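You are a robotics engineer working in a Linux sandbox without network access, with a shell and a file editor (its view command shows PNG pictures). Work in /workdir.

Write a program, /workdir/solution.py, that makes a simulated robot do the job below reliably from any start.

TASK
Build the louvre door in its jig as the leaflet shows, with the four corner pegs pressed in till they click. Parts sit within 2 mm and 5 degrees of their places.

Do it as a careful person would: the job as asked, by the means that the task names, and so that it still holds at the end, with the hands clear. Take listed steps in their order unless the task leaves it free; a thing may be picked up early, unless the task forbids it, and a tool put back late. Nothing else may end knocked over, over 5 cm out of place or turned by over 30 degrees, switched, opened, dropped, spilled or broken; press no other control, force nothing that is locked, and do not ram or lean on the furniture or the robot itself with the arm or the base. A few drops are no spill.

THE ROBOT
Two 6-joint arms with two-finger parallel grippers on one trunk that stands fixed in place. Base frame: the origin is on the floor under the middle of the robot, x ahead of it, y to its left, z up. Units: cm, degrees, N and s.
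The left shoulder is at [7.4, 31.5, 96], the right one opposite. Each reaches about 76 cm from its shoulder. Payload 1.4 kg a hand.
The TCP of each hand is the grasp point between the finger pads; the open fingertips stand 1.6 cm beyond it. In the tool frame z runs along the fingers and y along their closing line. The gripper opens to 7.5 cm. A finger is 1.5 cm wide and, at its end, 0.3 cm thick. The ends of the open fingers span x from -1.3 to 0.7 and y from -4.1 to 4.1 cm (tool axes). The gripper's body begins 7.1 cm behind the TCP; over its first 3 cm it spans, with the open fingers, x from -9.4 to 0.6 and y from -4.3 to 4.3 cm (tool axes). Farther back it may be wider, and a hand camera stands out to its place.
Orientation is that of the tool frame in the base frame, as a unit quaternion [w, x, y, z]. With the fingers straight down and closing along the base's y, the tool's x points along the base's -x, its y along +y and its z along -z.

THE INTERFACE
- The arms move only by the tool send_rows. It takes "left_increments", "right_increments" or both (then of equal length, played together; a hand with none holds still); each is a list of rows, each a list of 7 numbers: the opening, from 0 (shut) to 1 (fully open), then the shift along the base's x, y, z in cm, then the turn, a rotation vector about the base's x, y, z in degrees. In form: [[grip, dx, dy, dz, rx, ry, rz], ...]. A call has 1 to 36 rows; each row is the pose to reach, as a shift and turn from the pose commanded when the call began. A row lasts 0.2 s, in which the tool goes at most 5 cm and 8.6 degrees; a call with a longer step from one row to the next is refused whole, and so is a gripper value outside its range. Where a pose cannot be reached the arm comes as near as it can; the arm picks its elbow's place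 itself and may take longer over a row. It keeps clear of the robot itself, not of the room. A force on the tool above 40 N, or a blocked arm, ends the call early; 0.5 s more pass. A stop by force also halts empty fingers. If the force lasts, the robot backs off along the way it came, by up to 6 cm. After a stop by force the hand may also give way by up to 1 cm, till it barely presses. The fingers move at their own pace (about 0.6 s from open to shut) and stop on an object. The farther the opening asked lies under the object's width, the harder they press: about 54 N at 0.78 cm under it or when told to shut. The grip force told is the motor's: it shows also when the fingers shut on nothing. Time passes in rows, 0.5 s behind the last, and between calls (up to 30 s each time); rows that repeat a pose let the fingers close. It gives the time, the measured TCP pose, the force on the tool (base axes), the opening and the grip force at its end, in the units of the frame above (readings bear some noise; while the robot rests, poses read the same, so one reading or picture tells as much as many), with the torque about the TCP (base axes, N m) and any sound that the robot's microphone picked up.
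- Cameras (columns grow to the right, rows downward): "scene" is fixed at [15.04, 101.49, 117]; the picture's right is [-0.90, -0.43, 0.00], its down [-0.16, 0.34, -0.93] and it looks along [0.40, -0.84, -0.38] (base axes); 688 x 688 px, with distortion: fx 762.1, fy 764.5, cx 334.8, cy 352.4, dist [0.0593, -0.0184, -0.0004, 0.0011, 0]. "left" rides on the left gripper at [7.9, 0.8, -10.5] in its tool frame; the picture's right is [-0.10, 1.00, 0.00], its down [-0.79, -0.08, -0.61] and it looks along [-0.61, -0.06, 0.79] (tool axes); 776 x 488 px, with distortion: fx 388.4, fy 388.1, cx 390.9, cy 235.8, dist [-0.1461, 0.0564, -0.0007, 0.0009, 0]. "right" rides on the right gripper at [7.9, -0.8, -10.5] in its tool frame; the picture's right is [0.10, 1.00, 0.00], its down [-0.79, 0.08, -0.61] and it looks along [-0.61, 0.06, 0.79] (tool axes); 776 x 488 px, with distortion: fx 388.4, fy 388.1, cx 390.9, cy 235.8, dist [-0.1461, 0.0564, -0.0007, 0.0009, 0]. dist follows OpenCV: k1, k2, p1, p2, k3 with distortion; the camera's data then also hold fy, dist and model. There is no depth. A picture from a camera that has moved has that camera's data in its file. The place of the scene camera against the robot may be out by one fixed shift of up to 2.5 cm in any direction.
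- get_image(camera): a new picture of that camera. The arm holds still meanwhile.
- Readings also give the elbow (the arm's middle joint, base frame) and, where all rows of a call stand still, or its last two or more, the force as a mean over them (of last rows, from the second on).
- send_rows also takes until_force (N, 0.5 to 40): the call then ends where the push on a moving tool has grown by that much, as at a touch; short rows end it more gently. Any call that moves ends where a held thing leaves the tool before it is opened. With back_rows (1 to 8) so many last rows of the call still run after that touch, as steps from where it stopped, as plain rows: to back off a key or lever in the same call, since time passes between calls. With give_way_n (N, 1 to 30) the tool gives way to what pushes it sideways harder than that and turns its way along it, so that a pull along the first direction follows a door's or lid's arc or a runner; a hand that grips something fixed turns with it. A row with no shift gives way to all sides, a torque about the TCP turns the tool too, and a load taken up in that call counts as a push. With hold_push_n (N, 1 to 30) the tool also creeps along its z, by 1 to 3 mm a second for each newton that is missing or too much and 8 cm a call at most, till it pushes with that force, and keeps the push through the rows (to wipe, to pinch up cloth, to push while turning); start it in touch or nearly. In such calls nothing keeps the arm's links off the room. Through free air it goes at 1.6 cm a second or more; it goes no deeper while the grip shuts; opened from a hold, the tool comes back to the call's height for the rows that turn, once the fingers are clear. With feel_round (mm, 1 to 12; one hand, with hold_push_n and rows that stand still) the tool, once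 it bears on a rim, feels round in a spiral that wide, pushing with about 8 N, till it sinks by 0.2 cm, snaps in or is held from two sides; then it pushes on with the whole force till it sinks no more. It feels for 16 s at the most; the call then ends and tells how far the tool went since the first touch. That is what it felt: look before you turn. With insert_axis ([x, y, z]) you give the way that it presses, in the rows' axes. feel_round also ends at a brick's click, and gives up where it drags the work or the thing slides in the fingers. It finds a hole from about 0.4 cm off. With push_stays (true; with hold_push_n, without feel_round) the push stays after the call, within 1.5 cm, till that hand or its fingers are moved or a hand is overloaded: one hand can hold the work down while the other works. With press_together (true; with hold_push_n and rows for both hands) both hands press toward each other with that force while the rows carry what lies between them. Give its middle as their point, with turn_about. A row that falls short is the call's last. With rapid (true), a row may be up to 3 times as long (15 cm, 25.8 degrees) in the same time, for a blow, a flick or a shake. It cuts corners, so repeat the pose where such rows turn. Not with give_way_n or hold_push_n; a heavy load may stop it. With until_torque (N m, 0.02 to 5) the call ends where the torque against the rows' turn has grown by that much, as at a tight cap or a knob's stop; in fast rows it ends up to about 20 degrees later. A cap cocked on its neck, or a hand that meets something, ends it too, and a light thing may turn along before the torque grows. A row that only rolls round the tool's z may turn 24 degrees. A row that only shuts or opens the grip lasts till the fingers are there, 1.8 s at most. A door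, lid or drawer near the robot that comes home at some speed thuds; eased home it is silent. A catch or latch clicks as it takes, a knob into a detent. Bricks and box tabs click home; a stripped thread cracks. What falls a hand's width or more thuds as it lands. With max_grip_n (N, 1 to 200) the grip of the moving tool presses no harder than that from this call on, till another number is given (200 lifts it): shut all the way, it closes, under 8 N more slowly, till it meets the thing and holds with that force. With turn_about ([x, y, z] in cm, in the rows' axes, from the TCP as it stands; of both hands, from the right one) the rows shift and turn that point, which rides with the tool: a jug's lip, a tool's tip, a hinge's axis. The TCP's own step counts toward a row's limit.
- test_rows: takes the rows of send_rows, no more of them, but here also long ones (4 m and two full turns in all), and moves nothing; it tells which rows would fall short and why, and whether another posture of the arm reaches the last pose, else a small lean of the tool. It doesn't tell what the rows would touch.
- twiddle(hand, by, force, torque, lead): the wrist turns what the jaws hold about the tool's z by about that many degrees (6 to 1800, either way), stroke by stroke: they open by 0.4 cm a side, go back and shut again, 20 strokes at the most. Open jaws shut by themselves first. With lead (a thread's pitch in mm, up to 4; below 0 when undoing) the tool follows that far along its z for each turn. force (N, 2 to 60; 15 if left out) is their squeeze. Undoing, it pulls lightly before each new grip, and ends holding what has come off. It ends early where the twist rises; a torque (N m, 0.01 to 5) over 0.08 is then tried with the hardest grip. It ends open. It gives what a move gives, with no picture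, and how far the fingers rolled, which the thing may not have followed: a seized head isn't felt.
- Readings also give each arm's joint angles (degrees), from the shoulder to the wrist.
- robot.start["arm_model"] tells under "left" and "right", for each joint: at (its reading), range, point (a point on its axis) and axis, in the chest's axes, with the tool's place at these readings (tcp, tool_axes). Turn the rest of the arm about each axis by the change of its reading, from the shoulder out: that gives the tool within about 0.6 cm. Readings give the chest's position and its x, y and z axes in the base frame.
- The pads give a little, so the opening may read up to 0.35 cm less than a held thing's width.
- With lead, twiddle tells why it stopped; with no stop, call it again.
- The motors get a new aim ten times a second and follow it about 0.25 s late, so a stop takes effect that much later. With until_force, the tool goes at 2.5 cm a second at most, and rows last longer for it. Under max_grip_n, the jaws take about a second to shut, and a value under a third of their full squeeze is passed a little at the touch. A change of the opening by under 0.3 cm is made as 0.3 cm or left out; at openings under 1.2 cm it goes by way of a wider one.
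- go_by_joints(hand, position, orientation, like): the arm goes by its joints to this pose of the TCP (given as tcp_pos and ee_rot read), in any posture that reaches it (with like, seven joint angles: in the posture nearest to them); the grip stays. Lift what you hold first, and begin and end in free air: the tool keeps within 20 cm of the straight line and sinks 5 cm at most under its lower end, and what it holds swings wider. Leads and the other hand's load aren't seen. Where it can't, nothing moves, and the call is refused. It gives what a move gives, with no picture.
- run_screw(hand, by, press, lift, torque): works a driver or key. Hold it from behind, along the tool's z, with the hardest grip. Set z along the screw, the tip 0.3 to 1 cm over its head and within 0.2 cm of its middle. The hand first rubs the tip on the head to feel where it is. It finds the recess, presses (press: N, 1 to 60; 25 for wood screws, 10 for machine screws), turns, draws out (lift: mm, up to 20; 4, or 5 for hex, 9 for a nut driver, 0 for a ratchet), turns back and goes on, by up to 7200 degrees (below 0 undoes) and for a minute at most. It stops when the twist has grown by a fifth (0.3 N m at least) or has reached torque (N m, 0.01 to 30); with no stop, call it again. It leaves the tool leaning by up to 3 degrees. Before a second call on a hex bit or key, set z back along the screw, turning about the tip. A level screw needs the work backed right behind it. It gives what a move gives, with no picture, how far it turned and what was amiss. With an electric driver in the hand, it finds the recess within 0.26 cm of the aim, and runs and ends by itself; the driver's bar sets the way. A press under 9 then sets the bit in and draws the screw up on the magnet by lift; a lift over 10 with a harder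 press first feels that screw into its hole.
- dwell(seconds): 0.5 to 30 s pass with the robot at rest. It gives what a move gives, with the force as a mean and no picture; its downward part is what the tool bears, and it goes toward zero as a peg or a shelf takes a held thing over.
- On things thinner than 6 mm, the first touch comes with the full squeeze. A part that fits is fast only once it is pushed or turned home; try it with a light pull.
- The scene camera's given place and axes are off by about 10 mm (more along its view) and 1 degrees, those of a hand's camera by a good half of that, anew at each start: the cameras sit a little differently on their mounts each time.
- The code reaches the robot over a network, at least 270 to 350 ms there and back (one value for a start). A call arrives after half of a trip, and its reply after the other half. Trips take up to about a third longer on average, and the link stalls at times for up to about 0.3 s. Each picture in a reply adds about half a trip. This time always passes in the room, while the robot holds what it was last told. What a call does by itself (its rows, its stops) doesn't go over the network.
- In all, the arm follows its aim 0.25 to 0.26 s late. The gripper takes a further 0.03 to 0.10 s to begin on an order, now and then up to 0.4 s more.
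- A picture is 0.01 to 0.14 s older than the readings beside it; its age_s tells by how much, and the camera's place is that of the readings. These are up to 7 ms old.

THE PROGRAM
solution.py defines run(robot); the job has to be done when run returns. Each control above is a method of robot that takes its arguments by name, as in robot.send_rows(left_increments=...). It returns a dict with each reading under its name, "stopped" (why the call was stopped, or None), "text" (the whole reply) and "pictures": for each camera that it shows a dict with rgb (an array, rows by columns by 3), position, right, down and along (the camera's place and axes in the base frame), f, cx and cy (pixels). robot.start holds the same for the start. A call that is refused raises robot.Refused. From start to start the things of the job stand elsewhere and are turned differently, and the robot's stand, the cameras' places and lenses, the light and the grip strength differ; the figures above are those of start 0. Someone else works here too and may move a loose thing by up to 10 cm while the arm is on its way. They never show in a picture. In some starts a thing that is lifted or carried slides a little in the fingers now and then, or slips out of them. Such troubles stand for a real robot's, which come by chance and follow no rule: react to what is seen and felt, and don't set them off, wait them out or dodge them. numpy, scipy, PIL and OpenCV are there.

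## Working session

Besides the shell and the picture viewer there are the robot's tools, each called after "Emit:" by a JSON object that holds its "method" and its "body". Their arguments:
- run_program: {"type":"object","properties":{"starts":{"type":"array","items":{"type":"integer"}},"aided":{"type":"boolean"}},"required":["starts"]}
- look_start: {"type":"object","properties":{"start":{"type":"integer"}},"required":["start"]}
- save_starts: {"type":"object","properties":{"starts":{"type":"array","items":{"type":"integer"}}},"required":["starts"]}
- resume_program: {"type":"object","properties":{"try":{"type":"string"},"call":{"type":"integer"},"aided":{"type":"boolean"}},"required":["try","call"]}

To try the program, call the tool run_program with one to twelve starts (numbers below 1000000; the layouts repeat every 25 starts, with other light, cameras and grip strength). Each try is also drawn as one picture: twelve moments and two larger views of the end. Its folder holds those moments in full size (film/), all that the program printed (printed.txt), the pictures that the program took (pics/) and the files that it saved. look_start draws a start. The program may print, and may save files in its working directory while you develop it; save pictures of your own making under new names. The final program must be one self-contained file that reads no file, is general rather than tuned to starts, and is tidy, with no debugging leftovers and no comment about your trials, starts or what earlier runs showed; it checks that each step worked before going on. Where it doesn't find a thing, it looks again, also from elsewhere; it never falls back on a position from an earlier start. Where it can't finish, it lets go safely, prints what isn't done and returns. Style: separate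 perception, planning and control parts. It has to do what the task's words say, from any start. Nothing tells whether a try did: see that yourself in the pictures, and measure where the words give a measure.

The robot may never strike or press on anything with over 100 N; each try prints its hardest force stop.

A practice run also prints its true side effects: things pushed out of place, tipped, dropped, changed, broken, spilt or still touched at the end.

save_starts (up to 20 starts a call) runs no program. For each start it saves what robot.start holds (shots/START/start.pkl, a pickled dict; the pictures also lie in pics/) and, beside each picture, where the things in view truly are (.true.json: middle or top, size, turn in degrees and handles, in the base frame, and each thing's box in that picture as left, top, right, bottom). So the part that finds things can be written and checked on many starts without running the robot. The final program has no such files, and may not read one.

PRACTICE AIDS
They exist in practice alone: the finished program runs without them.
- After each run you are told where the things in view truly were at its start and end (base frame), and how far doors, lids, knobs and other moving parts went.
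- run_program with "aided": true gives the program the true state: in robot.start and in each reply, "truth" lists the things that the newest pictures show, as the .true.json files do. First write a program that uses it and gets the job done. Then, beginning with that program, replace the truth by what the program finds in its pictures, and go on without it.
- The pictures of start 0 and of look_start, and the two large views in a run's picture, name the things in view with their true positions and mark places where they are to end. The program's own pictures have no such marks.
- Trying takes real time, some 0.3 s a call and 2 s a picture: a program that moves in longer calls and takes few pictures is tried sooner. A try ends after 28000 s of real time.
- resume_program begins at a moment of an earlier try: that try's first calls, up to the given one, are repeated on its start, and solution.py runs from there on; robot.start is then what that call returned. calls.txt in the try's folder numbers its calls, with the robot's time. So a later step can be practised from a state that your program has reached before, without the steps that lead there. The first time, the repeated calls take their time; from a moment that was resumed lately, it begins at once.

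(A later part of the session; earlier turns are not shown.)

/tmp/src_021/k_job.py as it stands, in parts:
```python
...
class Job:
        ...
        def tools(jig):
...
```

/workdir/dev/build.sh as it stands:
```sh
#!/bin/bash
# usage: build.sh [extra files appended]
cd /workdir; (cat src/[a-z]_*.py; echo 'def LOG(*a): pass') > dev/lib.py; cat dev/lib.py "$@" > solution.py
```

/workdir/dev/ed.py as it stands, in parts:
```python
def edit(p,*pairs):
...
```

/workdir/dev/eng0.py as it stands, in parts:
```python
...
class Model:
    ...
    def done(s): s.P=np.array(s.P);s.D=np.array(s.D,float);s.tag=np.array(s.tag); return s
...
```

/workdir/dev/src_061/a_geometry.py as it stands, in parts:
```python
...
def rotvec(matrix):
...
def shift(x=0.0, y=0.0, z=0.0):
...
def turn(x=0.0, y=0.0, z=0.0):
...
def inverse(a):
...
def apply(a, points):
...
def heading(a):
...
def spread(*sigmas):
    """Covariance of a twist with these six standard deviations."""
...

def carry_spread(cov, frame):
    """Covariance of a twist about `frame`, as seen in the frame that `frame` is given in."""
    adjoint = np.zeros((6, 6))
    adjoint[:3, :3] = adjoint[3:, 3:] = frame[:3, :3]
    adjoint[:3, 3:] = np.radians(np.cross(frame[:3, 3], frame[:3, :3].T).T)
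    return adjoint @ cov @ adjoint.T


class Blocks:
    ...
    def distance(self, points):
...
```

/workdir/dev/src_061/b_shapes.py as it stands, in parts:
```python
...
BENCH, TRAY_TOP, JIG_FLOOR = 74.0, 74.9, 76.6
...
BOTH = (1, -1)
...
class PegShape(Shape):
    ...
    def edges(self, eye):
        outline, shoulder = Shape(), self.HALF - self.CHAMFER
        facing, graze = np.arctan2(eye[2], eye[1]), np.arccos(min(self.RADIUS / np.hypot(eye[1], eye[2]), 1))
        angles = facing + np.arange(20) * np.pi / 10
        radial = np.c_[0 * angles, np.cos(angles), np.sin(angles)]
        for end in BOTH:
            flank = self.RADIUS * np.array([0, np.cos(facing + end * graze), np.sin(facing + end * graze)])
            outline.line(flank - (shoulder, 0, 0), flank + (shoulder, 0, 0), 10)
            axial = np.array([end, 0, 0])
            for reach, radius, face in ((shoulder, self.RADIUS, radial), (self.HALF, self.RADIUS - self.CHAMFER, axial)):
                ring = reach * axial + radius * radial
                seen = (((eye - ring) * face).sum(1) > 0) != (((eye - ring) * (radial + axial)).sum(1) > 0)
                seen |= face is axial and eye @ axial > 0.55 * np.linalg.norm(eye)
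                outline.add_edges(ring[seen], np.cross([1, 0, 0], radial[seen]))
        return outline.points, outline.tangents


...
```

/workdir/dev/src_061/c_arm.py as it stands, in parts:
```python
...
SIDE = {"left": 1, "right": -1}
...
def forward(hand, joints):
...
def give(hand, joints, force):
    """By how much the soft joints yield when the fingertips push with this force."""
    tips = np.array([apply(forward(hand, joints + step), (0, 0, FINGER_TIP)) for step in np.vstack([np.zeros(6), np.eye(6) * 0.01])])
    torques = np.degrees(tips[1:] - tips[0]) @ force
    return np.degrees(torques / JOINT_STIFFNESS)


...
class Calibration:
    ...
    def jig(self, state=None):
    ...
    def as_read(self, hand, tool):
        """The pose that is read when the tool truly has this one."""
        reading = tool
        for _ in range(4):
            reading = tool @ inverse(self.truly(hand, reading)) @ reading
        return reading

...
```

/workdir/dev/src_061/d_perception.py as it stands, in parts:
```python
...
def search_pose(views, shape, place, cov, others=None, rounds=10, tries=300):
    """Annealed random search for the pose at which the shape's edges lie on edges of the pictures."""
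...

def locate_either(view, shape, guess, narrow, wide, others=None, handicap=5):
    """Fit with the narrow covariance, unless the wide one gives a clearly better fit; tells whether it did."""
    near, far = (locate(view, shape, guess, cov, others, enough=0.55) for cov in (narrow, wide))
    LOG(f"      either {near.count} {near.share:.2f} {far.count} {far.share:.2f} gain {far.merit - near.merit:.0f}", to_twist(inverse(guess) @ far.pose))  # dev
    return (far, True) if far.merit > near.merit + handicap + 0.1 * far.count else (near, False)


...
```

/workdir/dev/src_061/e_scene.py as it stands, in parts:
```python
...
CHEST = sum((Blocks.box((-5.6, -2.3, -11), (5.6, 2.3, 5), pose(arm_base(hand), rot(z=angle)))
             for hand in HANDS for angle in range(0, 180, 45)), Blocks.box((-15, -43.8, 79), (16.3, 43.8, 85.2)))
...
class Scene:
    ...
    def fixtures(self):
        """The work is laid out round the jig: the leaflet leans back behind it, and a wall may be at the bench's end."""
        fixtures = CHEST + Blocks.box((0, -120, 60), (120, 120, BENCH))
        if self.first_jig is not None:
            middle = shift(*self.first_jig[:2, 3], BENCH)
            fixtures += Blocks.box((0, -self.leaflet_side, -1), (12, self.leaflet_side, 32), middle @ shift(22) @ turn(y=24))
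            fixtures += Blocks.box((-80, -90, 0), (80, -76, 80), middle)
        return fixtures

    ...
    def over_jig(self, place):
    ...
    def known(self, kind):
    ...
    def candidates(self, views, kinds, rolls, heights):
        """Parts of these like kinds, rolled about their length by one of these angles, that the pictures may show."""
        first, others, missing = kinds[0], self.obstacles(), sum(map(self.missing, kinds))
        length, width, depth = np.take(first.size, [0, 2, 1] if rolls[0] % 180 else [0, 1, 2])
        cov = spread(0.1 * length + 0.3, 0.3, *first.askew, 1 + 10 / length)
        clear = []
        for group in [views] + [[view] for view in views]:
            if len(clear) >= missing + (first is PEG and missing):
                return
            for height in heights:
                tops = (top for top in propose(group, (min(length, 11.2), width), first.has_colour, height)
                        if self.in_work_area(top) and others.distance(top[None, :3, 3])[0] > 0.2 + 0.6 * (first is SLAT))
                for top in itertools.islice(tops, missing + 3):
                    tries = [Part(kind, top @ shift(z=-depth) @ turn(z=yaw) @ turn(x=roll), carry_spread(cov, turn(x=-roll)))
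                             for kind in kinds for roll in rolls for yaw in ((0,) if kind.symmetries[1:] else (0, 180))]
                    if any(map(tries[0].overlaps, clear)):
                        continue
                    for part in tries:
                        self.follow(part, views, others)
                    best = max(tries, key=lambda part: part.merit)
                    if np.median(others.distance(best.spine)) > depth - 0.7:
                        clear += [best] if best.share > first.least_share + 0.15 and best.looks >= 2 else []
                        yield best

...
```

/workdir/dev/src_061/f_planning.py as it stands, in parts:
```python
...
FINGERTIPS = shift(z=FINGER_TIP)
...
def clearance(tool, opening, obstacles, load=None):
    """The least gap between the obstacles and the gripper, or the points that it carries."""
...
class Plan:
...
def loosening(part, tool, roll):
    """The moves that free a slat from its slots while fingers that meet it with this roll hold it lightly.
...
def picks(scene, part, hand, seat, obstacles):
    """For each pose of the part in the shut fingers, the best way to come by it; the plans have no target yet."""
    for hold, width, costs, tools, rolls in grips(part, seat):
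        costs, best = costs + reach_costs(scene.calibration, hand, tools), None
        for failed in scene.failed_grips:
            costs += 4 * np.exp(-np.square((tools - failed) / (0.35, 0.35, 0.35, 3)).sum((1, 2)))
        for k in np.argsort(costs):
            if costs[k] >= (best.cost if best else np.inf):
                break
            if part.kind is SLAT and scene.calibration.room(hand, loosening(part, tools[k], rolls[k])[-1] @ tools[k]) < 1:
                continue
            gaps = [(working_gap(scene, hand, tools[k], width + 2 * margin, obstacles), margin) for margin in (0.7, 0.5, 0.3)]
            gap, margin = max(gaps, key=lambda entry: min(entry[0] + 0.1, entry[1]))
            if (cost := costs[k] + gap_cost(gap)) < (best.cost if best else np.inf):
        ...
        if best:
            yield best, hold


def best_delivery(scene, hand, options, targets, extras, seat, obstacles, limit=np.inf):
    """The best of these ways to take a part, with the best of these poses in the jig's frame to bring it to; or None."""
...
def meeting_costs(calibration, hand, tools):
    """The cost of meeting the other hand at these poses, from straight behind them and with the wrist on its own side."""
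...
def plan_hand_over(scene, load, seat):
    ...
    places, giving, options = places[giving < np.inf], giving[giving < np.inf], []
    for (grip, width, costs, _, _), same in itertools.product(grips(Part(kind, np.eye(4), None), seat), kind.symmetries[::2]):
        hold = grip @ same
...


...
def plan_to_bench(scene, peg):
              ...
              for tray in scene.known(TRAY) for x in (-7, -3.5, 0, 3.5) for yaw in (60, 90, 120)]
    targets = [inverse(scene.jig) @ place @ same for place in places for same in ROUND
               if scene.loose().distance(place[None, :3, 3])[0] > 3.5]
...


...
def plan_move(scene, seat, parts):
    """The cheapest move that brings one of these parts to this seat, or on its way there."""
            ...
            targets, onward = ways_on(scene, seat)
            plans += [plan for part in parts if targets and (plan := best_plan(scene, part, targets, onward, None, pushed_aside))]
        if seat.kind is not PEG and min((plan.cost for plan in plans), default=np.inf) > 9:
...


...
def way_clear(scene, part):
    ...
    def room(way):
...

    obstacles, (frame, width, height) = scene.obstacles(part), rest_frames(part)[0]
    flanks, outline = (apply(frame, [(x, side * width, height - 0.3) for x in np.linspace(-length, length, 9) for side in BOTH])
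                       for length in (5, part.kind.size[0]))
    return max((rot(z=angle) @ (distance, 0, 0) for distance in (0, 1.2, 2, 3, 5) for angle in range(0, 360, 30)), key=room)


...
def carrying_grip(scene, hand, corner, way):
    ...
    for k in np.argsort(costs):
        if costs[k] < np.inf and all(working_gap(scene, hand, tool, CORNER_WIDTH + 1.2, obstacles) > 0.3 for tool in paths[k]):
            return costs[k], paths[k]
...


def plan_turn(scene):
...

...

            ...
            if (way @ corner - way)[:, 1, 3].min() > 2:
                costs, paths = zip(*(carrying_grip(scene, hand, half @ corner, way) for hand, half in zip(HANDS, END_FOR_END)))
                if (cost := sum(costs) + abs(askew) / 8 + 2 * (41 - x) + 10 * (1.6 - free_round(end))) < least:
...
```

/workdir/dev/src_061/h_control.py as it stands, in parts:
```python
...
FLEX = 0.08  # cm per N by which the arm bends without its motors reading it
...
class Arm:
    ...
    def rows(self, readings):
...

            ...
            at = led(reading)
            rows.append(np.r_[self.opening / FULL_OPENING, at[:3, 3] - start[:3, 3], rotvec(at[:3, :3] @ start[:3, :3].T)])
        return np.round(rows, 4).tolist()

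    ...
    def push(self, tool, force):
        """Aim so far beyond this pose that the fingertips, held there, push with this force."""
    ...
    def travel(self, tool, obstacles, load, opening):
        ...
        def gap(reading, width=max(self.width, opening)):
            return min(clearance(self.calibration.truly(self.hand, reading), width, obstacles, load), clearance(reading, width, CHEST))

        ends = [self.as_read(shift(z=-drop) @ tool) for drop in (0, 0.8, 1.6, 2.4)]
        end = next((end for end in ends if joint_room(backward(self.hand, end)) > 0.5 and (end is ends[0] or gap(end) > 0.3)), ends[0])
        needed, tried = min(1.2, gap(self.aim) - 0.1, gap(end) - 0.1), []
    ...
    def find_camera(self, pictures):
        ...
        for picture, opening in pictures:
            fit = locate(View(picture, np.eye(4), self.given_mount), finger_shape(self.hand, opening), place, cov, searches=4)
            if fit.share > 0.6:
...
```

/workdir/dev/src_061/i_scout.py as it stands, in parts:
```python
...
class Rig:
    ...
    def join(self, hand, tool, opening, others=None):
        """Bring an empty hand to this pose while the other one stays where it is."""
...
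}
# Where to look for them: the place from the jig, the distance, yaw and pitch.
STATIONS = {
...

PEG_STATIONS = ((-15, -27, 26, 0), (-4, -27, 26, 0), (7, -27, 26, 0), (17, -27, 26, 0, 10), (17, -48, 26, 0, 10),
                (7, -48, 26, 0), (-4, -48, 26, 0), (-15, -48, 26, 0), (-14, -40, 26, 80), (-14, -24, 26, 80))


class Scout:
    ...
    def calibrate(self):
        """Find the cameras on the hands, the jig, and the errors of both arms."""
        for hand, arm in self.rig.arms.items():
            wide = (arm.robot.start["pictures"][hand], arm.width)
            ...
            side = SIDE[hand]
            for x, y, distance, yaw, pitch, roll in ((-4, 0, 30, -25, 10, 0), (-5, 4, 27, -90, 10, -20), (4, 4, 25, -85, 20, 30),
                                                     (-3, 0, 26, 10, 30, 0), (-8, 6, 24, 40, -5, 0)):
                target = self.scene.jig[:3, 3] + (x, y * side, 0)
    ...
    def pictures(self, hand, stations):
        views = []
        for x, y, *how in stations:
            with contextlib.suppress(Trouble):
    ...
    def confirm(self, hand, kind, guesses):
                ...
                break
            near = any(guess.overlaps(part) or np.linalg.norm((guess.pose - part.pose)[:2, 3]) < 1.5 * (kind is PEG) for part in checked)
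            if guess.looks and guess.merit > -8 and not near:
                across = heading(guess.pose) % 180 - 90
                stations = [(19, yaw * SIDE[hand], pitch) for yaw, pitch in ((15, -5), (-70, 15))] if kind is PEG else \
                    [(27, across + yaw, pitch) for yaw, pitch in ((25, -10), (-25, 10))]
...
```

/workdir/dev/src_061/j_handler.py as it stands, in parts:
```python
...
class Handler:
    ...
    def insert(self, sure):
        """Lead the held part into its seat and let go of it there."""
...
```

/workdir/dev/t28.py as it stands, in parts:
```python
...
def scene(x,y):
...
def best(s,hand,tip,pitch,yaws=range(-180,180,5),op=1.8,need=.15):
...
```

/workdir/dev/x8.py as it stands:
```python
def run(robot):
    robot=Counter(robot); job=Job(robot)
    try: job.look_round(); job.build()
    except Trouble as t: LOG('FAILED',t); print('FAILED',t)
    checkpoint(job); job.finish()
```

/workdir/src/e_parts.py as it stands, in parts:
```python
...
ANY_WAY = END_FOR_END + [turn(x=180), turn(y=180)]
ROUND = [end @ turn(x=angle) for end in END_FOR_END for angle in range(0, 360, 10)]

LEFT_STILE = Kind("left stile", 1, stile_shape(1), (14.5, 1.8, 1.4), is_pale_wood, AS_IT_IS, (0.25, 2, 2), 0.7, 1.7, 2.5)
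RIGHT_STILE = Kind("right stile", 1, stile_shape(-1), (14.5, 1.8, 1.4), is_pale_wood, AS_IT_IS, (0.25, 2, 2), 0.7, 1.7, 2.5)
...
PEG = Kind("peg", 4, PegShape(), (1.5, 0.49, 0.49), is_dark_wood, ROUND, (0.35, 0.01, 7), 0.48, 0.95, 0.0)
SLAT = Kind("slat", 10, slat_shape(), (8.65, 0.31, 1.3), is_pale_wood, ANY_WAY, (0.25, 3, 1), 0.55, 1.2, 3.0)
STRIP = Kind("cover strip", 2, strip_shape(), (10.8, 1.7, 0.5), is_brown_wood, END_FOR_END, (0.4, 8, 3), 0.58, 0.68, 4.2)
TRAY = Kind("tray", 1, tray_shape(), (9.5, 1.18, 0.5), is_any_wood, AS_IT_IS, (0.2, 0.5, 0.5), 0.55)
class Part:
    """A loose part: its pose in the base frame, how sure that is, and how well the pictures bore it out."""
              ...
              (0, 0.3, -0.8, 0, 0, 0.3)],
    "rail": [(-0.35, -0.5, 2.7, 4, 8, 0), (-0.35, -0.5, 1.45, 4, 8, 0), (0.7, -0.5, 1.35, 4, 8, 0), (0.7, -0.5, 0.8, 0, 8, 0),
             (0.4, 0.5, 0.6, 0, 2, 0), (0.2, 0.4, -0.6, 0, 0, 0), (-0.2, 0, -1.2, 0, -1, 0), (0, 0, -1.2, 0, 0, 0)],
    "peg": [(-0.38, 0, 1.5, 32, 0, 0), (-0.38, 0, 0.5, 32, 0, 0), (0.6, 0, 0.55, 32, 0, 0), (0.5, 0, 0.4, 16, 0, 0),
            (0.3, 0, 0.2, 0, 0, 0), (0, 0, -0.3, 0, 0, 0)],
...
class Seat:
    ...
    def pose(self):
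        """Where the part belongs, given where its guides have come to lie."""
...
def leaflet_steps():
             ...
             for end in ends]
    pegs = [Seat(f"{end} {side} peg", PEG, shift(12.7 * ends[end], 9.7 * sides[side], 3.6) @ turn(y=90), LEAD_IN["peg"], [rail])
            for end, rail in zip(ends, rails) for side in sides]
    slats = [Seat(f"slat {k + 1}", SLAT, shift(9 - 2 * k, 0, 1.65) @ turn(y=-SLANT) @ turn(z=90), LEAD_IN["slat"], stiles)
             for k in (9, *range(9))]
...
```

```bash
cd /workdir; cat > /tmp/wrap.py <<'E'
import glob,ast,sys
sys.path.insert(0,'dev')
F={f[4:7]:f for f in glob.glob('src/*.py')}
# break before this text (last occurrence), aligned under the enclosing bracket
B={'b_s60':'(self.HALF, self.RADIUS - self.CHAMFER','c_a56':'for step in','e_p81':'(0.25, 2, 2)','e_p82':'(0.25, 2, 2)','e_p86':'(0.4, 8, 3)',
'e_p222':'LEAD_IN["peg"]','e_p224':'LEAD_IN["slat"]','e_s46':'middle @ shift(22)','e_s57':'for place in places','e_s201':'and others.distance',
'e_s203':'carry_spread(cov','e_s233':'for _ in','e_s278':'handicap=','e_s280':'for angle in','f_p211':'for margin in','f_p353':'if targets and',
'f_p402':'key=room','f_p486':'for hand, half','h_c68':'rotvec(at','h_c154':'clearance(reading, width, CHEST)','h_c157':'and (end is','h_c203':'place, cov, searches',
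'i_s129':'for x, y, *how','i_s157':'for part in checked','j_h254':'for hand, arm in','k_j41':'yaw * SIDE','f_p274':'kind.symmetries[::2]','f_p463':'for tool in paths'}
R={
'b_s133':'"""Seen edge-on, a slat\'s ends are told by where its long edges stop: those are sampled closely there."""',
'c_a68':'"""Maps joint readings to true tool poses: joint offsets, sag and the arm\'s foot, learnt from seeing the jig."""',
'd_p69':'surplus = other.slope_x ** 2 + other.slope_y ** 2 - self.slope_x ** 2 - self.slope_y ** 2\nweaker = surplus.sum(2, keepdims=True) < 0',
'd_p70':'view.slope_x = np.where(weaker, other.slope_x, self.slope_x)\nview.slope_y = np.where(weaker, other.slope_y, self.slope_y)',
'e_p48':'"""How it may lie: the rolls about its length that look alike from above, and the heights of its top."""',
'e_p123':'sunk = gaps.min() <= -0.15 - 0.08 * self.kind.size[0]\noutside = np.median(gaps) > (0.05 if self.kind is PEG else -0.25) and not sunk',
'e_p136':'gaps = np.min([body.distance(self.spine + lift) for lift in lifts], 0)\nreturn np.mean(gaps < (1.2 if self.kind is SLAT else 0.3)) > 0.3',
'e_s42':'"""The work is laid out round the jig: the leaflet leans back behind it, and a wall may be at the far right."""',
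'e_s72':'seated = sum(seat.kind is kind and seat.taken is not None for seat in self.seats)\nreturn kind.count - len(self.known(kind)) - seated',
'e_s185':'narrow = spread(0.07 * length, 0.05, 0.05, 0, 0, 0)\nwide = spread(0.3 * length, 0.4, 0.3, 0, 8 / length, 10 / length)',
'e_s226':'if kind in (LEFT_STILE, RIGHT_STILE):  # the slots look alike\n    starts += [part.pose @ shift(x) for x in (2, -2, 4, -4)]',
'e_s229':'rough = search_pose(views, kind.shape, start, wide, others)\ntries.append(search_pose(views, kind.shape, rough, wide / 6, others))',
'e_s283':'fits = [fit for fit in fits if fit.share > 0.55 and fit.count > 12]\nfit, slid = max(fits, key=lambda fit: fit.merit, default=fit), True',
'f_p152':'Each entry is a pose of the part in the shut fingers, its width, and the ways to come by it: cost, tool pose, roll.',
'f_p174':'costs = cost + np.abs(slants) @ (1 / 4, 1 / 6)\nyield inverse(square) @ part.pose, 2 * width, costs, tools, np.array(slants)[:, 0]',
'f_p180':'Twisted by more than its play, it would take the rack along.\nSo it is levered out about its other end, which holds the rack down.',
'f_p186':'raised = np.array([corner @ shift(z=-sink) @ turn(y=end * angle) for angle, sink in ((5, 0.2), (14, 0.25))])\nreturn raised @ inverse(corner)',
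'f_p209':'freed = loosening(part, tools[k], rolls[k])[-1] @ tools[k] if part.kind is SLAT else tools[k]\nif scene.calibration.room(hand, freed) < 1:',
'f_p220':'"""The best of these ways to take a part, with the best of these targets in the jig\'s frame; or None."""',
'f_p244':'limit = best.cost if best else np.inf\nbest = best_delivery(scene, hand, options, targets, extras, seat, obstacles, limit) or best',
'f_p259':'"""The cost of meeting the other hand at these poses, from straight behind and with the wrist on its own side."""',
'f_p278':'taking = meeting_costs(scene.calibration, taker, places @ inverse(hold))\ntotal = costs[0] + giving + taking + max(0, 1.5 - gap)',
'f_p279':'offered = Part(kind, places[total.argmin()], None)\noptions.append((Plan(total.min(), taker, offered, hold, width, width + 1.8, 0), hold))',
'f_p294':'"""Where to put a part down: the first slot of the rack that is free and in reach, or where the first stile lay."""',
'f_p344':'on_jig = [part for part in parts if scene.over_jig(part.pose)]\nreturn plan_move(scene, seat, on_jig) or plan_move(scene, seat, parts)',
'f_p425':'yaw = square + np.clip(heading(scene.jig) - square, -4, 4)\nreturn shift(max(min(x, farthest), nearest), y, JIG_FLOOR) @ turn(z=yaw)',
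'f_p434':'"""The stroke that brings the jig nearest to the goal, or None.\n\nGives the hand, the tool\'s pose in the jig\'s frame, the opening and the tool\'s last pose.\n"""',
'f_p455':'"""The cost and the tool\'s poses for holding this corner, which may swivel, while the jig goes this way."""',
'h_c13':'"""One call for one arm or both, each with its poses as read; gives the number of rows, or 0 if any fell short."""',
'h_c43':'self.width, self.force = reply[f"{self.hand}_gripper_width"], reply[f"{self.hand}_contact_force"]\nself.reply = reply',
'h_c101':'beyond = joints + give(self.hand, joints, force)\naim = forward(self.hand, beyond) @ inverse(forward(self.hand, joints)) @ reading',
'h_c124':'over = gone > length - 0.25 or np.linalg.norm(force) > 20\nif over or not self.push(shift(*FLEX * force) @ wanted, force):',
'h_c139':'aside = np.linalg.norm((self.tool - tool)[:2] @ FINGERTIPS[:, 3])\nif not moved or force > 42 or self.force[2] > 32 or aside > 1.6:',
'h_c152':'"""Go by the shortest free way to a pose (a little lower, if need be), with this load or else this opening."""',
'i_s105':'places += [("right", 44, 2), ("left", 40, 10), ("right", 32, -10), ("left", 52, 20), ("right", 52, -15)]\nfor by, x, y in places:',
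'i_s112':'"""The jig\'s pose as this picture shows it; if it isn\'t there, it is looked for and the step begins anew."""',
'i_s152':'"""Look closely at the likeliest of these readings of missing parts; notes and gives those borne out."""',
'j_h75':'"""Bring the held part to this pose of the tool, and see how it sits in the fingers; gives the picture."""',
'j_h181':'# A slat that hangs up swivels in the fingers, and has to be taken anew.\nfor _ in range({SLAT: 1, PEG: 3, STRIP: 3}.get(kind, 2)):',
'j_h234':'"""From above, see where the jig is and grip it with this tool pose in its frame; gives its pose or None."""',
'k_j25':'has_other_place = np.linalg.norm((plan.part.pose - taken_from)[:2, 3]) > 2.5\nif seat.kind is SLAT and plan.seat and plan.cost > 7 and has_other_place:',
'k_j36':'"""This picture, if any, then more from round the seat; slats and strips have to be seen from the side."""',
'k_j110':'"""Look over a step\'s parts once more; gives those that the picture doesn\'t bear out: they are not done."""',
}
def col(text):
    st=[];q=None
    for i,c in enumerate(text):
        if q:
            if c==q:q=None
        elif c=='"':q=c
        elif c in '([{':st.append(i)
        elif c in ')]}':st.pop()
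    return st[-1]+1 if st else len(text)-len(text.lstrip())
for k,f in F.items():
    L=open(f).read().split('\n')
    for i,l in enumerate(L):
        key=f'{k}{i+1}'
        if key in B:
            j=l.rindex(B[key]); L[i]=l[:j].rstrip()+'\n'+' '*col(l[:j])+l[j:]
        elif key in R:
            ind=l[:len(l)-len(l.lstrip())]; L[i]='\n'.join(ind+x if x else '' for x in R[key].split('\n'))
    open(f,'w').write('\n'.join(L))
E
python /tmp/wrap.py; python - <<'E'
import sys; sys.path.insert(0,'dev')
from ed import *
edit('src/e_parts.py',('''    "rail": [(-0.35, -0.5, 2.7, 4, 8, 0), (-0.35, -0.5, 1.45, 4, 8, 0), (0.7, -0.5, 1.35, 4, 8, 0), (0.7, -0.5, 0.8, 0, 8, 0),
             (0.4, 0.5, 0.6, 0, 2, 0), (0.2, 0.4, -0.6, 0, 0, 0), (-0.2, 0, -1.2, 0, -1, 0), (0, 0, -1.2, 0, 0, 0)],''',
'''    "rail": [(-0.35, -0.5, 2.7, 4, 8, 0), (-0.35, -0.5, 1.45, 4, 8, 0), (0.7, -0.5, 1.35, 4, 8, 0),
             (0.7, -0.5, 0.8, 0, 8, 0), (0.4, 0.5, 0.6, 0, 2, 0), (0.2, 0.4, -0.6, 0, 0, 0),
             (-0.2, 0, -1.2, 0, -1, 0), (0, 0, -1.2, 0, 0, 0)],'''))
edit('src/i_scout.py',('''            for x, y, distance, yaw, pitch, roll in ((-4, 0, 30, -25, 10, 0), (-5, 4, 27, -90, 10, -20), (4, 4, 25, -85, 20, 30),
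                                                     (-3, 0, 26, 10, 30, 0), (-8, 6, 24, 40, -5, 0)):''','''            for x, y, distance, yaw, pitch, roll in JIG_STATIONS:'''),
('''}


PEG_STATIONS''','''}
JIG_STATIONS = ((-4, 0, 30, -25, 10, 0), (-5, 4, 27, -90, 10, -20), (4, 4, 25, -85, 20, 30), (-3, 0, 26, 10, 30, 0),
                (-8, 6, 24, 40, -5, 0))
PEG_STATIONS'''),
('the distance, yaw and pitch.','the distance, yaw, pitch and roll.'))
edit('src/f_planning.py',('''    flanks, outline = (apply(frame, [(x, side * width, height - 0.3) for x in np.linspace(-length, length, 9) for side in BOTH])
                       for length in (5, part.kind.size[0]))''','''    sides = np.array([(x, side * width, height - 0.3) for x in np.linspace(-1, 1, 9) for side in BOTH])
    flanks, outline = (apply(frame, sides * (length, 1, 1)) for length in (5, part.kind.size[0]))'''))
E
awk 'length($0)>120 && $0!~/# dev$/ {print substr(FILENAME,5,3) FNR ":" $0}' src/*.py; diff -r dev/src_061 src | grep '^>' | cut -c1-125 | head -170
```

```text
>             for reach, radius, face in ((shoulder, self.RADIUS, radial),
>                                         (self.HALF, self.RADIUS - self.CHAMFER, axial)):
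>     """Seen edge-on, a slat's ends are told by where its long edges stop: those are sampled closely there."""
>     tips = np.array([apply(forward(hand, joints + step), (0, 0, FINGER_TIP))
>                      for step in np.vstack([np.zeros(6), np.eye(6) * 0.01])])
>     """Maps joint readings to true tool poses: joint offsets, sag and the arm's foot, learnt from seeing the jig."""
>         surplus = other.slope_x ** 2 + other.slope_y ** 2 - self.slope_x ** 2 - self.slope_y ** 2
>         weaker = surplus.sum(2, keepdims=True) < 0
>         view.slope_x = np.where(weaker, other.slope_x, self.slope_x)
>         view.slope_y = np.where(weaker, other.slope_y, self.slope_y)
>         """How it may lie: the rolls about its length that look alike from above, and the heights of its top."""
> LEFT_STILE = Kind("left stile", 1, stile_shape(1), (14.5, 1.8, 1.4), is_pale_wood, AS_IT_IS,
>                   (0.25, 2, 2), 0.7, 1.7, 2.5)
> RIGHT_STILE = Kind("right stile", 1, stile_shape(-1), (14.5, 1.8, 1.4), is_pale_wood, AS_IT_IS,
>                    (0.25, 2, 2), 0.7, 1.7, 2.5)
> STRIP = Kind("cover strip", 2, strip_shape(), (10.8, 1.7, 0.5), is_brown_wood, END_FOR_END,
>              (0.4, 8, 3), 0.58, 0.68, 4.2)
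>         sunk = gaps.min() <= -0.15 - 0.08 * self.kind.size[0]
>         outside = np.median(gaps) > (0.05 if self.kind is PEG else -0.25) and not sunk
>         gaps = np.min([body.distance(self.spine + lift) for lift in lifts], 0)
>         return np.mean(gaps < (1.2 if self.kind is SLAT else 0.3)) > 0.3
>     "rail": [(-0.35, -0.5, 2.7, 4, 8, 0), (-0.35, -0.5, 1.45, 4, 8, 0), (0.7, -0.5, 1.35, 4, 8, 0),
>              (0.7, -0.5, 0.8, 0, 8, 0), (0.4, 0.5, 0.6, 0, 2, 0), (0.2, 0.4, -0.6, 0, 0, 0),
>              (-0.2, 0, -1.2, 0, -1, 0), (0, 0, -1.2, 0, 0, 0)],
>     pegs = [Seat(f"{end} {side} peg", PEG, shift(12.7 * ends[end], 9.7 * sides[side], 3.6) @ turn(y=90),
>                  LEAD_IN["peg"], [rail])
>     slats = [Seat(f"slat {k + 1}", SLAT, shift(9 - 2 * k, 0, 1.65) @ turn(y=-SLANT) @ turn(z=90),
>                   LEAD_IN["slat"], stiles)
>         """The work is laid out round the jig: the leaflet leans back behind it, and a wall may be at the far right."""
>             fixtures += Blocks.box((0, -self.leaflet_side, -1), (12, self.leaflet_side, 32),
>                                    middle @ shift(22) @ turn(y=24))
>         return any(16.1 < abs(place[0, 3]) < 17 and -2 < place[1, 3] < 27 and abs(place[1, 0]) > 0.9
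>                    for place in places)
>         seated = sum(seat.kind is kind and seat.taken is not None for seat in self.seats)
>         return kind.count - len(self.known(kind)) - seated
>         narrow = spread(0.07 * length, 0.05, 0.05, 0, 0, 0)
>         wide = spread(0.3 * length, 0.4, 0.3, 0, 8 / length, 10 / length)
>                         if self.in_work_area(top)
>                         and others.distance(top[None, :3, 3])[0] > 0.2 + 0.6 * (first is SLAT))
>                     tries = [Part(kind, top @ shift(z=-depth) @ turn(z=yaw) @ turn(x=roll),
>                                   carry_spread(cov, turn(x=-roll)))
>             if kind in (LEFT_STILE, RIGHT_STILE):  # the slots look alike
>                 starts += [part.pose @ shift(x) for x in (2, -2, 4, -4)]
>             rough = search_pose(views, kind.shape, start, wide, others)
>             tries.append(search_pose(views, kind.shape, rough, wide / 6, others))
>             tries += [Part(kind, search_pose(views, kind.shape, level(part.pose), flat, others), flat / 12)
>                       for _ in range(2)]
>         fit, slid = locate_either(view, kind.shape, view.tool @ held, steady, loose,
>                                   handicap={SLAT: 25, PEG: 5, STRIP: 4}.get(kind, 1))
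>             swivelled = (view.tool @ shift(z=1) @ turn(y=angle) @ shift(z=-1) @ held
>                          for angle in (15, -15, 30, -30, 45, -45))
>             fits = [fit for fit in fits if fit.share > 0.55 and fit.count > 12]
>             fit, slid = max(fits, key=lambda fit: fit.merit, default=fit), True
>     Each entry is a pose of the part in the shut fingers, its width, and the ways to come by it: cost, tool pose, roll.
>             costs = cost + np.abs(slants) @ (1 / 4, 1 / 6)
>             yield inverse(square) @ part.pose, 2 * width, costs, tools, np.array(slants)[:, 0]
>     Twisted by more than its play, it would take the rack along.
>     So it is levered out about its other end, which holds the rack down.
>     raised = np.array([corner @ shift(z=-sink) @ turn(y=end * angle) for angle, sink in ((5, 0.2), (14, 0.25))])
>     return raised @ inverse(corner)
>             freed = loosening(part, tools[k], rolls[k])[-1] @ tools[k] if part.kind is SLAT else tools[k]
>             if scene.calibration.room(hand, freed) < 1:
>             gaps = [(working_gap(scene, hand, tools[k], width + 2 * margin, obstacles), margin)
>                     for margin in (0.7, 0.5, 0.3)]
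>     """The best of these ways to take a part, with the best of these targets in the jig's frame; or None."""
>         limit = best.cost if best else np.inf
>         best = best_delivery(scene, hand, options, targets, extras, seat, obstacles, limit) or best
>     """The cost of meeting the other hand at these poses, from straight behind and with the wrist on its own side."""
>     for (grip, width, costs, _, _), same in itertools.product(grips(Part(kind, np.eye(4), None), seat),
>                                                               kind.symmetries[::2]):
>             taking = meeting_costs(scene.calibration, taker, places @ inverse(hold))
>             total = costs[0] + giving + taking + max(0, 1.5 - gap)
>             offered = Part(kind, places[total.argmin()], None)
>             options.append((Plan(total.min(), taker, offered, hold, width, width + 1.8, 0), hold))
>     """Where to put a part down: the first slot of the rack that is free and in reach, or where the first stile lay."""
>     on_jig = [part for part in parts if scene.over_jig(part.pose)]
>     return plan_move(scene, seat, on_jig) or plan_move(scene, seat, parts)
>             plans += [plan for part in parts
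>                       if targets and (plan := best_plan(scene, part, targets, onward, None, pushed_aside))]
>     sides = np.array([(x, side * width, height - 0.3) for x in np.linspace(-1, 1, 9) for side in BOTH])
>     flanks, outline = (apply(frame, sides * (length, 1, 1)) for length in (5, part.kind.size[0]))
>     return max((rot(z=angle) @ (distance, 0, 0) for distance in (0, 1.2, 2, 3, 5) for angle in range(0, 360, 30)),
>                key=room)
>     yaw = square + np.clip(heading(scene.jig) - square, -4, 4)
>     return shift(max(min(x, farthest), nearest), y, JIG_FLOOR) @ turn(z=yaw)
>     """The stroke that brings the jig nearest to the goal, or None.
> 
>     Gives the hand, the tool's pose in the jig's frame, the opening and the tool's last pose.
>     """
>     """The cost and the tool's poses for holding this corner, which may swivel, while the jig goes this way."""
>         if costs[k] < np.inf and all(working_gap(scene, hand, tool, CORNER_WIDTH + 1.2, obstacles) > 0.3
>                                      for tool in paths[k]):
>                 costs, paths = zip(*(carrying_grip(scene, hand, half @ corner, way)
>                                      for hand, half in zip(HANDS, END_FOR_END)))
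>     """One call for one arm or both, each with its poses as read; gives the number of rows, or 0 if any fell short."""
>         self.width, self.force = reply[f"{self.hand}_gripper_width"], reply[f"{self.hand}_contact_force"]
>         self.reply = reply
>             rows.append(np.r_[self.opening / FULL_OPENING, at[:3, 3] - start[:3, 3],
>                               rotvec(at[:3, :3] @ start[:3, :3].T)])
>         beyond = joints + give(self.hand, joints, force)
>         aim = forward(self.hand, beyond) @ inverse(forward(self.hand, joints)) @ reading
>             over = gone > length - 0.25 or np.linalg.norm(force) > 20
>             if over or not self.push(shift(*FLEX * force) @ wanted, force):
>             aside = np.linalg.norm((self.tool - tool)[:2] @ FINGERTIPS[:, 3])
>             if not moved or force > 42 or self.force[2] > 32 or aside > 1.6:
>         """Go by the shortest free way to a pose (a little lower, if need be), with this load or else this opening."""
>             return min(clearance(self.calibration.truly(self.hand, reading), width, obstacles, load),
>                        clearance(reading, width, CHEST))
>         end = next((end for end in ends if joint_room(backward(self.hand, end)) > 0.5
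>                     and (end is ends[0] or gap(end) > 0.3)), ends[0])
>             fit = locate(View(picture, np.eye(4), self.given_mount), finger_shape(self.hand, opening),
>                          place, cov, searches=4)
> # Where to look for them: the place from the jig, the distance, yaw, pitch and roll.
> JIG_STATIONS = ((-4, 0, 30, -25, 10, 0), (-5, 4, 27, -90, 10, -20), (4, 4, 25, -85, 20, 30), (-3, 0, 26, 10, 30, 0),
>                 (-8, 6, 24, 40, -5, 0))
>             for x, y, distance, yaw, pitch, roll in JIG_STATIONS:
>         places += [("right", 44, 2), ("left", 40, 10), ("right", 32, -10), ("left", 52, 20), ("right", 52, -15)]
>         for by, x, y in places:
>         """The jig's pose as this picture shows it; if it isn't there, it is looked for and the step begins anew."""
>         return self.pictures(hand, [(max(x0 + x, 26 if abs(how[1]) < 45 else 20), y0 + y, *how)
>                                     for x, y, *how in stations])
>         """Look closely at the likeliest of these readings of missing parts; notes and gives those borne out."""
>             near = any(guess.overlaps(part) or np.linalg.norm((guess.pose - part.pose)[:2, 3]) < 1.5 * (kind is PEG)
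>                        for part in checked)
>         """Bring the held part to this pose of the tool, and see how it sits in the fingers; gives the picture."""
>         # A slat that hangs up swivels in the fingers, and has to be taken anew.
>         for _ in range({SLAT: 1, PEG: 3, STRIP: 3}.get(kind, 2)):
>         """From above, see where the jig is and grip it with this tool pose in its frame; gives its pose or None."""
>             if all(self.grasp_jig(arm, grips[hand]) is not None and arm.holds(CORNER_WIDTH)
>                    for hand, arm in arms.items()):
>         has_other_place = np.linalg.norm((plan.part.pose - taken_from)[:2, 3]) > 2.5
>         if seat.kind is SLAT and plan.seat and plan.cost > 7 and has_other_place:
>         """This picture, if any, then more from round the seat; slats and strips have to be seen from the side."""
>             yield self.rig.look_at(hand, (self.scene.jig @ seat.pose)[:3, 3], 20 if seat.kind is PEG else 26,
>                                    yaw * SIDE[hand], pitch)
>         """Look over a step's parts once more; gives those that the picture doesn't bear out: they are not done."""
```

```bash
cd /workdir; dev/build.sh dev/hooks.py dev/x8.py; python dev/chk.py; cd dev; python t91.py | head -3
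```

```text
[ 63.71 -24.19  75.15] right 9.1 [ -6.94 -50.57] roll 0 [ 0.42 -0.    1.48] [ 0.  1. -0.] 0.3848083019256592 [ 39.7  -47.28  74.49] [[-0.87 -0.01  0.5 ]
 [-0.01  1.    0.01]
 [-0.5   0.01 -0.87]]
```

Emit:
{"method": "run_program", "body": {"starts": [303,294,295,296,297,298]}}

```text
start 303: the program ran to its end; ended at 1670 s after 854 calls; force stops 0; side effects: none; picture: runs/062_start303/film.png
truly, at the start (base frame, cm): louvre jig middle [47.5, 14.0, 75.8], turned -90.0 degrees; left slotted stile middle [47.5, -5.5, 76.3], turned -90.0 degrees; lapped rail middle [47.5, -18.5, 76.3], turned 0.0 degrees; cover strip middle [45.6, 60.1, 76.0], turned -87.0 degrees; right slotted stile middle [47.5, -11.9, 76.3], turned -90.0 degrees; lapped rail middle [47.5, -24.9, 76.3], turned 0.0 degrees; cover strip middle [45.8, 54.3, 76.0], turned -87.0 degrees; louvre slat middle [32.5, 41.8, 76.4], turned -87.0 degrees; louvre slat middle [35.6, 41.9, 76.4], turned -87.0 degrees; louvre slat middle [38.7, 42.1, 76.4], turned -87.0 degrees; louvre slat middle [41.8, 42.2, 76.4], turned -87.0 degrees; louvre slat middle [44.8, 42.4, 76.4], turned -87.0 degrees; louvre slat middle [47.9, 42.5, 76.4], turned -87.0 degrees; louvre slat middle [51.0, 42.7, 76.4], turned -87.0 degrees; louvre slat middle [54.1, 42.8, 76.4], turned -87.0 degrees; louvre slat middle [57.2, 42.9, 76.4], turned -87.0 degrees
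truly, at the end (base frame, cm): louvre jig middle [39.8, 13.1, 75.8], turned -94.0 degrees; left slotted stile middle [40.6, 22.8, 78.0], turned -94.0 degrees; lapped rail middle [27.2, 14.1, 78.0], turned 86.0 degrees; cover strip middle [39.1, 3.4, 79.4], turned -95.0 degrees; right slotted stile middle [39.1, 3.4, 78.0], turned -94.0 degrees; lapped rail middle [52.5, 12.1, 78.0], turned 86.0 degrees; cover strip middle [40.6, 22.7, 79.4], turned -94.0 degrees; louvre slat middle [30.9, 13.7, 78.2], turned 86.0 degrees; louvre slat middle [48.8, 12.3, 78.2], turned 86.0 degrees; louvre slat middle [46.8, 12.6, 78.2], turned 86.0 degrees; louvre slat middle [44.8, 12.7, 78.2], turned 86.0 degrees; louvre slat middle [42.8, 12.9, 78.2], turned 86.0 degrees; louvre slat middle [40.8, 13.0, 78.2], turned 86.0 degrees; louvre slat middle [38.8, 13.2, 78.2], turned 86.0 degrees; louvre slat middle [36.8, 13.3, 78.2], turned -94.0 degrees; louvre slat middle [34.8, 13.5, 78.2], turned -94.0 degrees

start 294: the program ran to its end; ended at 1615 s after 814 calls; force stops 0; side effects: none; picture: runs/062_start294/film.png
truly, at the start (base frame, cm): louvre jig middle [42.5, 14.0, 75.8], turned -90.0 degrees; left slotted stile middle [42.2, -4.5, 76.3], turned -92.0 degrees; lapped rail middle [43.9, -20.3, 76.3], turned -8.0 degrees; cover strip middle [30.7, 58.0, 75.6], turned -125.0 degrees; right slotted stile middle [42.0, -10.9, 76.3], turned -92.0 degrees; lapped rail middle [34.7, -36.9, 75.4], turned -10.0 degrees; cover strip middle [54.3, 52.7, 75.6], turned -87.0 degrees; louvre slat middle [28.5, 39.4, 76.4], turned -87.0 degrees; louvre slat middle [31.6, 39.6, 76.4], turned -87.0 degrees; louvre slat middle [34.7, 39.7, 76.4],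 turned -87.0 degrees; louvre slat middle [37.8, 39.9, 76.4], turned -87.0 degrees; louvre slat middle [40.9, 40.1, 76.4], turned -87.0 degrees; louvre slat middle [44.0, 40.2, 76.4], turned -87.0 degrees; louvre slat middle [47.1, 40.4, 76.4], turned -87.0 degrees; louvre slat middle [50.2, 40.6, 76.4], turned -87.0 degrees; louvre slat middle [53.3, 40.7, 76.4], turned -87.0 degrees
truly, at the end (base frame, cm): louvre jig middle [39.4, 14.7, 75.8], turned -87.0 degrees; left slotted stile middle [38.9, 24.5, 78.0], turned -87.0 degrees; lapped rail middle [26.7, 14.1, 78.0], turned 93.0 degrees; cover strip middle [39.0, 24.5, 79.4], turned -87.0 degrees; right slotted stile middle [39.9, 5.1, 78.0], turned -87.0 degrees; lapped rail middle [52.1, 15.4, 78.0], turned -87.0 degrees; cover strip middle [39.9, 5.1, 79.4], turned -87.0 degrees; louvre slat middle [30.4, 14.3, 78.2], turned 93.0 degrees; louvre slat middle [48.4, 15.2, 78.2], turned 93.0 degrees; louvre slat middle [46.4, 15.1, 78.2], turned 93.0 degrees; louvre slat middle [44.4, 15.0, 78.2], turned 93.0 degrees; louvre slat middle [42.4, 14.9, 78.2], turned 93.0 degrees; louvre slat middle [40.4, 14.9, 78.2], turned 93.0 degrees; louvre slat middle [38.4, 14.8, 78.2], turned 93.0 degrees; louvre slat middle [36.4, 14.6, 78.2], turned 93.0 degrees; louvre slat middle [34.4, 14.5, 78.2], turned -87.0 degrees

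start 295: the program ran to its end; ended at 1653 s after 851 calls; force stops 0; side effects: none; picture: runs/062_start295/film.png
truly, at the start (base frame, cm): louvre jig middle [37.5, 9.0, 75.8], turned -90.0 degrees; left slotted stile middle [37.0, -11.1, 76.3], turned -88.0 degrees; lapped rail middle [37.4, -24.1, 76.3], turned 2.0 degrees; cover strip middle [38.7, 54.8, 76.0], turned -91.0 degrees; right slotted stile middle [37.2, -17.5, 76.3], turned -88.0 degrees; lapped rail middle [37.6, -30.5, 76.3], turned 2.0 degrees; cover strip middle [38.6, 49.0, 76.0], turned -91.0 degrees; louvre slat middle [24.3, 37.4, 76.4], turned -91.0 degrees; louvre slat middle [27.4, 37.3, 76.4], turned -91.0 degrees; louvre slat middle [30.5, 37.3, 76.4], turned -91.0 degrees; louvre slat middle [33.6, 37.2, 76.4], turned -91.0 degrees; louvre slat middle [36.7, 37.1, 76.4], turned -91.0 degrees; louvre slat middle [39.8, 37.0, 76.4], turned -91.0 degrees; louvre slat middle [42.9, 37.0, 76.4], turned -91.0 degrees; louvre slat middle [46.0, 36.9, 76.4], turned -91.0 degrees; louvre slat middle [49.1, 36.8, 76.4], turned -91.0 degrees
truly, at the end (base frame, cm): louvre jig middle [40.4, 8.8, 75.8], turned -90.0 degrees; left slotted stile middle [40.4, 18.5, 78.0], turned -90.0 degrees; lapped rail middle [27.7, 8.9, 78.0], turned 90.0 degrees; cover strip middle [40.4, -0.9, 79.4], turned -90.0 degrees; right slotted stile middle [40.4, -0.9, 78.0], turned -90.0 degrees; lapped rail middle [53.1, 8.8, 78.0], turned -90.0 degrees; cover strip middle [40.5, 18.5, 79.4], turned -90.0 degrees; louvre slat middle [31.4, 8.8, 78.2], turned 90.0 degrees; louvre slat middle [49.4, 8.8, 78.2], turned 90.0 degrees; louvre slat middle [47.4, 8.8, 78.2], turned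 90.0 degrees; louvre slat middle [45.4, 8.7, 78.2], turned 90.0 degrees; louvre slat middle [43.4, 8.8, 78.2], turned 90.0 degrees; louvre slat middle [41.4, 8.9, 78.2], turned 90.0 degrees; louvre slat middle [39.4, 8.9, 78.2], turned 90.0 degrees; louvre slat middle [37.4, 8.9, 78.2], turned 90.0 degrees; louvre slat middle [35.4, 8.9, 78.2], turned 90.0 degrees

start 296: the program ran to its end; ended at 1823 s after 916 calls; force stops 0; side effects: none; picture: runs/062_start296/film.png
truly, at the start (base frame, cm): louvre jig middle [42.5, 14.0, 75.8], turned -90.0 degrees; left slotted stile middle [41.1, -5.1, 76.3], turned -90.0 degrees; lapped rail middle [41.1, -18.1, 76.3], turned 0.0 degrees; cover strip middle [40.2, 60.6, 76.0], turned -90.0 degrees; right slotted stile middle [41.1, -11.5, 76.3], turned -90.0 degrees; lapped rail middle [41.1, -24.5, 76.3], turned 0.0 degrees; cover strip middle [40.2, 54.8, 76.0], turned -90.0 degrees; louvre slat middle [26.2, 43.0, 76.4], turned -90.0 degrees; louvre slat middle [29.3, 43.0, 76.4], turned -90.0 degrees; louvre slat middle [32.4, 42.9, 76.4], turned -90.0 degrees; louvre slat middle [35.5, 42.9, 76.4], turned -90.0 degrees; louvre slat middle [38.6, 42.9, 76.4], turned -90.0 degrees; louvre slat middle [41.7, 42.9, 76.4], turned -90.0 degrees; louvre slat middle [44.8, 42.8, 76.4], turned -90.0 degrees; louvre slat middle [47.9, 42.8, 76.4], turned -90.0 degrees; louvre slat middle [51.0, 42.8, 76.4], turned -90.0 degrees
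truly, at the end (base frame, cm): louvre jig middle [39.9, 14.6, 75.8], turned -88.0 degrees; left slotted stile middle [39.6, 24.4, 78.0], turned -88.0 degrees; lapped rail middle [27.2, 14.2, 78.0], turned 92.0 degrees; cover strip middle [40.3, 5.0, 79.4], turned -88.0 degrees; right slotted stile middle [40.3, 5.0, 78.0], turned -88.0 degrees; lapped rail middle [52.6, 15.2, 78.0], turned -88.0 degrees; cover strip middle [39.6, 24.4, 79.4], turned -88.0 degrees; louvre slat middle [30.9, 14.3, 78.2], turned 92.0 degrees; louvre slat middle [48.9, 15.0, 78.2], turned 92.0 degrees; louvre slat middle [46.9, 15.0, 78.2], turned 92.0 degrees; louvre slat middle [44.9, 14.9, 78.2], turned 92.0 degrees; louvre slat middle [42.9, 14.8, 78.2], turned 92.0 degrees; louvre slat middle [40.9, 14.7, 78.2], turned 92.0 degrees; louvre slat middle [38.9, 14.6, 78.2], turned 92.0 degrees; louvre slat middle [36.9, 14.5, 78.2], turned 92.0 degrees; louvre slat middle [34.9, 14.5, 78.2], turned 92.0 degrees

start 297: the program ran to its end; ended at 1707 s after 889 calls; force stops 1, the hardest at 49 N; side effects: none; picture: runs/062_start297/film.png
truly, at the start (base frame, cm): louvre jig middle [37.5, 9.0, 75.8], turned -90.0 degrees; left slotted stile middle [35.9, -12.0, 76.3], turned -90.0 degrees; lapped rail middle [35.9, -25.0, 76.3], turned 0.0 degrees; cover strip middle [35.9, 52.4, 76.0], turned -86.0 degrees; right slotted stile middle [35.9, -18.4, 76.3], turned -90.0 degrees; lapped rail middle [35.9, -31.4, 76.3], turned 0.0 degrees; cover strip middle [36.3, 46.7, 76.0], turned -86.0 degrees; louvre slat middle [23.2, 33.8, 76.4], turned -86.0 degrees; louvre slat middle [26.3, 34.0, 76.4], turned -86.0 degrees; louvre slat middle [29.4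, 34.2, 76.4], turned -86.0 degrees; louvre slat middle [32.4, 34.5, 76.4], turned -86.0 degrees; louvre slat middle [35.5, 34.7, 76.4], turned -86.0 degrees; louvre slat middle [38.6, 34.9, 76.4], turned -86.0 degrees; louvre slat middle [41.7, 35.1, 76.4], turned -86.0 degrees; louvre slat middle [44.8, 35.3, 76.4], turned -86.0 degrees; louvre slat middle [47.9, 35.5, 76.4], turned -86.0 degrees
truly, at the end (base frame, cm): louvre jig middle [40.2, 8.9, 75.8], turned -90.0 degrees; left slotted stile middle [40.2, 18.6, 78.0], turned -90.0 degrees; lapped rail middle [27.5, 8.8, 78.0], turned 90.0 degrees; cover strip middle [40.3, -0.8, 79.4], turned -90.0 degrees; right slotted stile middle [40.2, -0.8, 78.0], turned -90.0 degrees; lapped rail middle [52.9, 8.9, 78.0], turned -90.0 degrees; cover strip middle [40.2, 18.6, 79.4], turned -90.0 degrees; louvre slat middle [31.2, 8.9, 78.2], turned 90.0 degrees; louvre slat middle [49.2, 8.9, 78.2], turned 90.0 degrees; louvre slat middle [47.2, 8.9, 78.2], turned 90.0 degrees; louvre slat middle [45.2, 8.9, 78.2], turned 90.0 degrees; louvre slat middle [43.2, 9.0, 78.2], turned 90.0 degrees; louvre slat middle [41.2, 8.9, 78.2], turned 90.0 degrees; louvre slat middle [39.2, 8.9, 78.2], turned 90.0 degrees; louvre slat middle [37.2, 8.9, 78.2], turned 90.0 degrees; louvre slat middle [35.2, 8.9, 78.2], turned 90.0 degrees

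start 298: the program ran to its end; ended at 1770 s after 918 calls; force stops 0; side effects: none; picture: runs/062_start298/film.png
truly, at the start (base frame, cm): louvre jig middle [47.5, 14.0, 75.8], turned -90.0 degrees; left slotted stile middle [48.3, -4.4, 76.3], turned -90.0 degrees; lapped rail middle [48.4, -17.4, 76.3], turned 0.0 degrees; cover strip middle [53.1, 58.1, 76.0], turned 102.0 degrees; right slotted stile middle [48.3, -10.8, 76.3], turned -90.0 degrees; lapped rail middle [48.4, -23.8, 76.3], turned 0.0 degrees; cover strip middle [46.5, 51.5, 76.0], turned -86.0 degrees; louvre slat middle [33.4, 38.7, 76.4], turned -86.0 degrees; louvre slat middle [36.4, 38.9, 76.4], turned -86.0 degrees; louvre slat middle [39.5, 39.1, 76.4], turned -86.0 degrees; louvre slat middle [42.6, 39.3, 76.4], turned -86.0 degrees; louvre slat middle [45.7, 39.5, 76.4], turned -86.0 degrees; louvre slat middle [48.8, 39.7, 76.4], turned -86.0 degrees; louvre slat middle [51.9, 39.9, 76.4], turned -86.0 degrees; louvre slat middle [55.0, 40.1, 76.4], turned -86.0 degrees; louvre slat middle [58.1, 40.3, 76.4], turned -86.0 degrees
truly, at the end (base frame, cm): louvre jig middle [40.9, 15.2, 75.8], turned -85.0 degrees; left slotted stile middle [40.0, 24.9, 78.0], turned -85.0 degrees; lapped rail middle [28.2, 14.2, 78.0], turned 95.0 degrees; cover strip middle [41.7, 5.6, 79.4], turned 95.0 degrees; right slotted stile middle [41.7, 5.6, 78.0], turned -85.0 degrees; lapped rail middle [53.5, 16.4, 78.0], turned -85.0 degrees; cover strip middle [40.0, 25.0, 79.4], turned -85.0 degrees; louvre slat middle [31.9, 14.4, 78.2], turned 95.0 degrees; louvre slat middle [49.8, 16.0, 78.2], turned 95.0 degrees; louvre slat middle [47.8, 15.9, 78.2],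 turned 95.0 degrees; louvre slat middle [45.9, 15.7, 78.2], turned 95.0 degrees; louvre slat middle [43.9, 15.6, 78.2], turned 95.0 degrees; louvre slat middle [41.9, 15.4, 78.2], turned 95.0 degrees; louvre slat middle [39.9, 15.2, 78.2], turned 95.0 degrees; louvre slat middle [37.9, 15.1, 78.2], turned -85.0 degrees; louvre slat middle [35.9, 14.9, 78.2], turned 95.0 degrees
```

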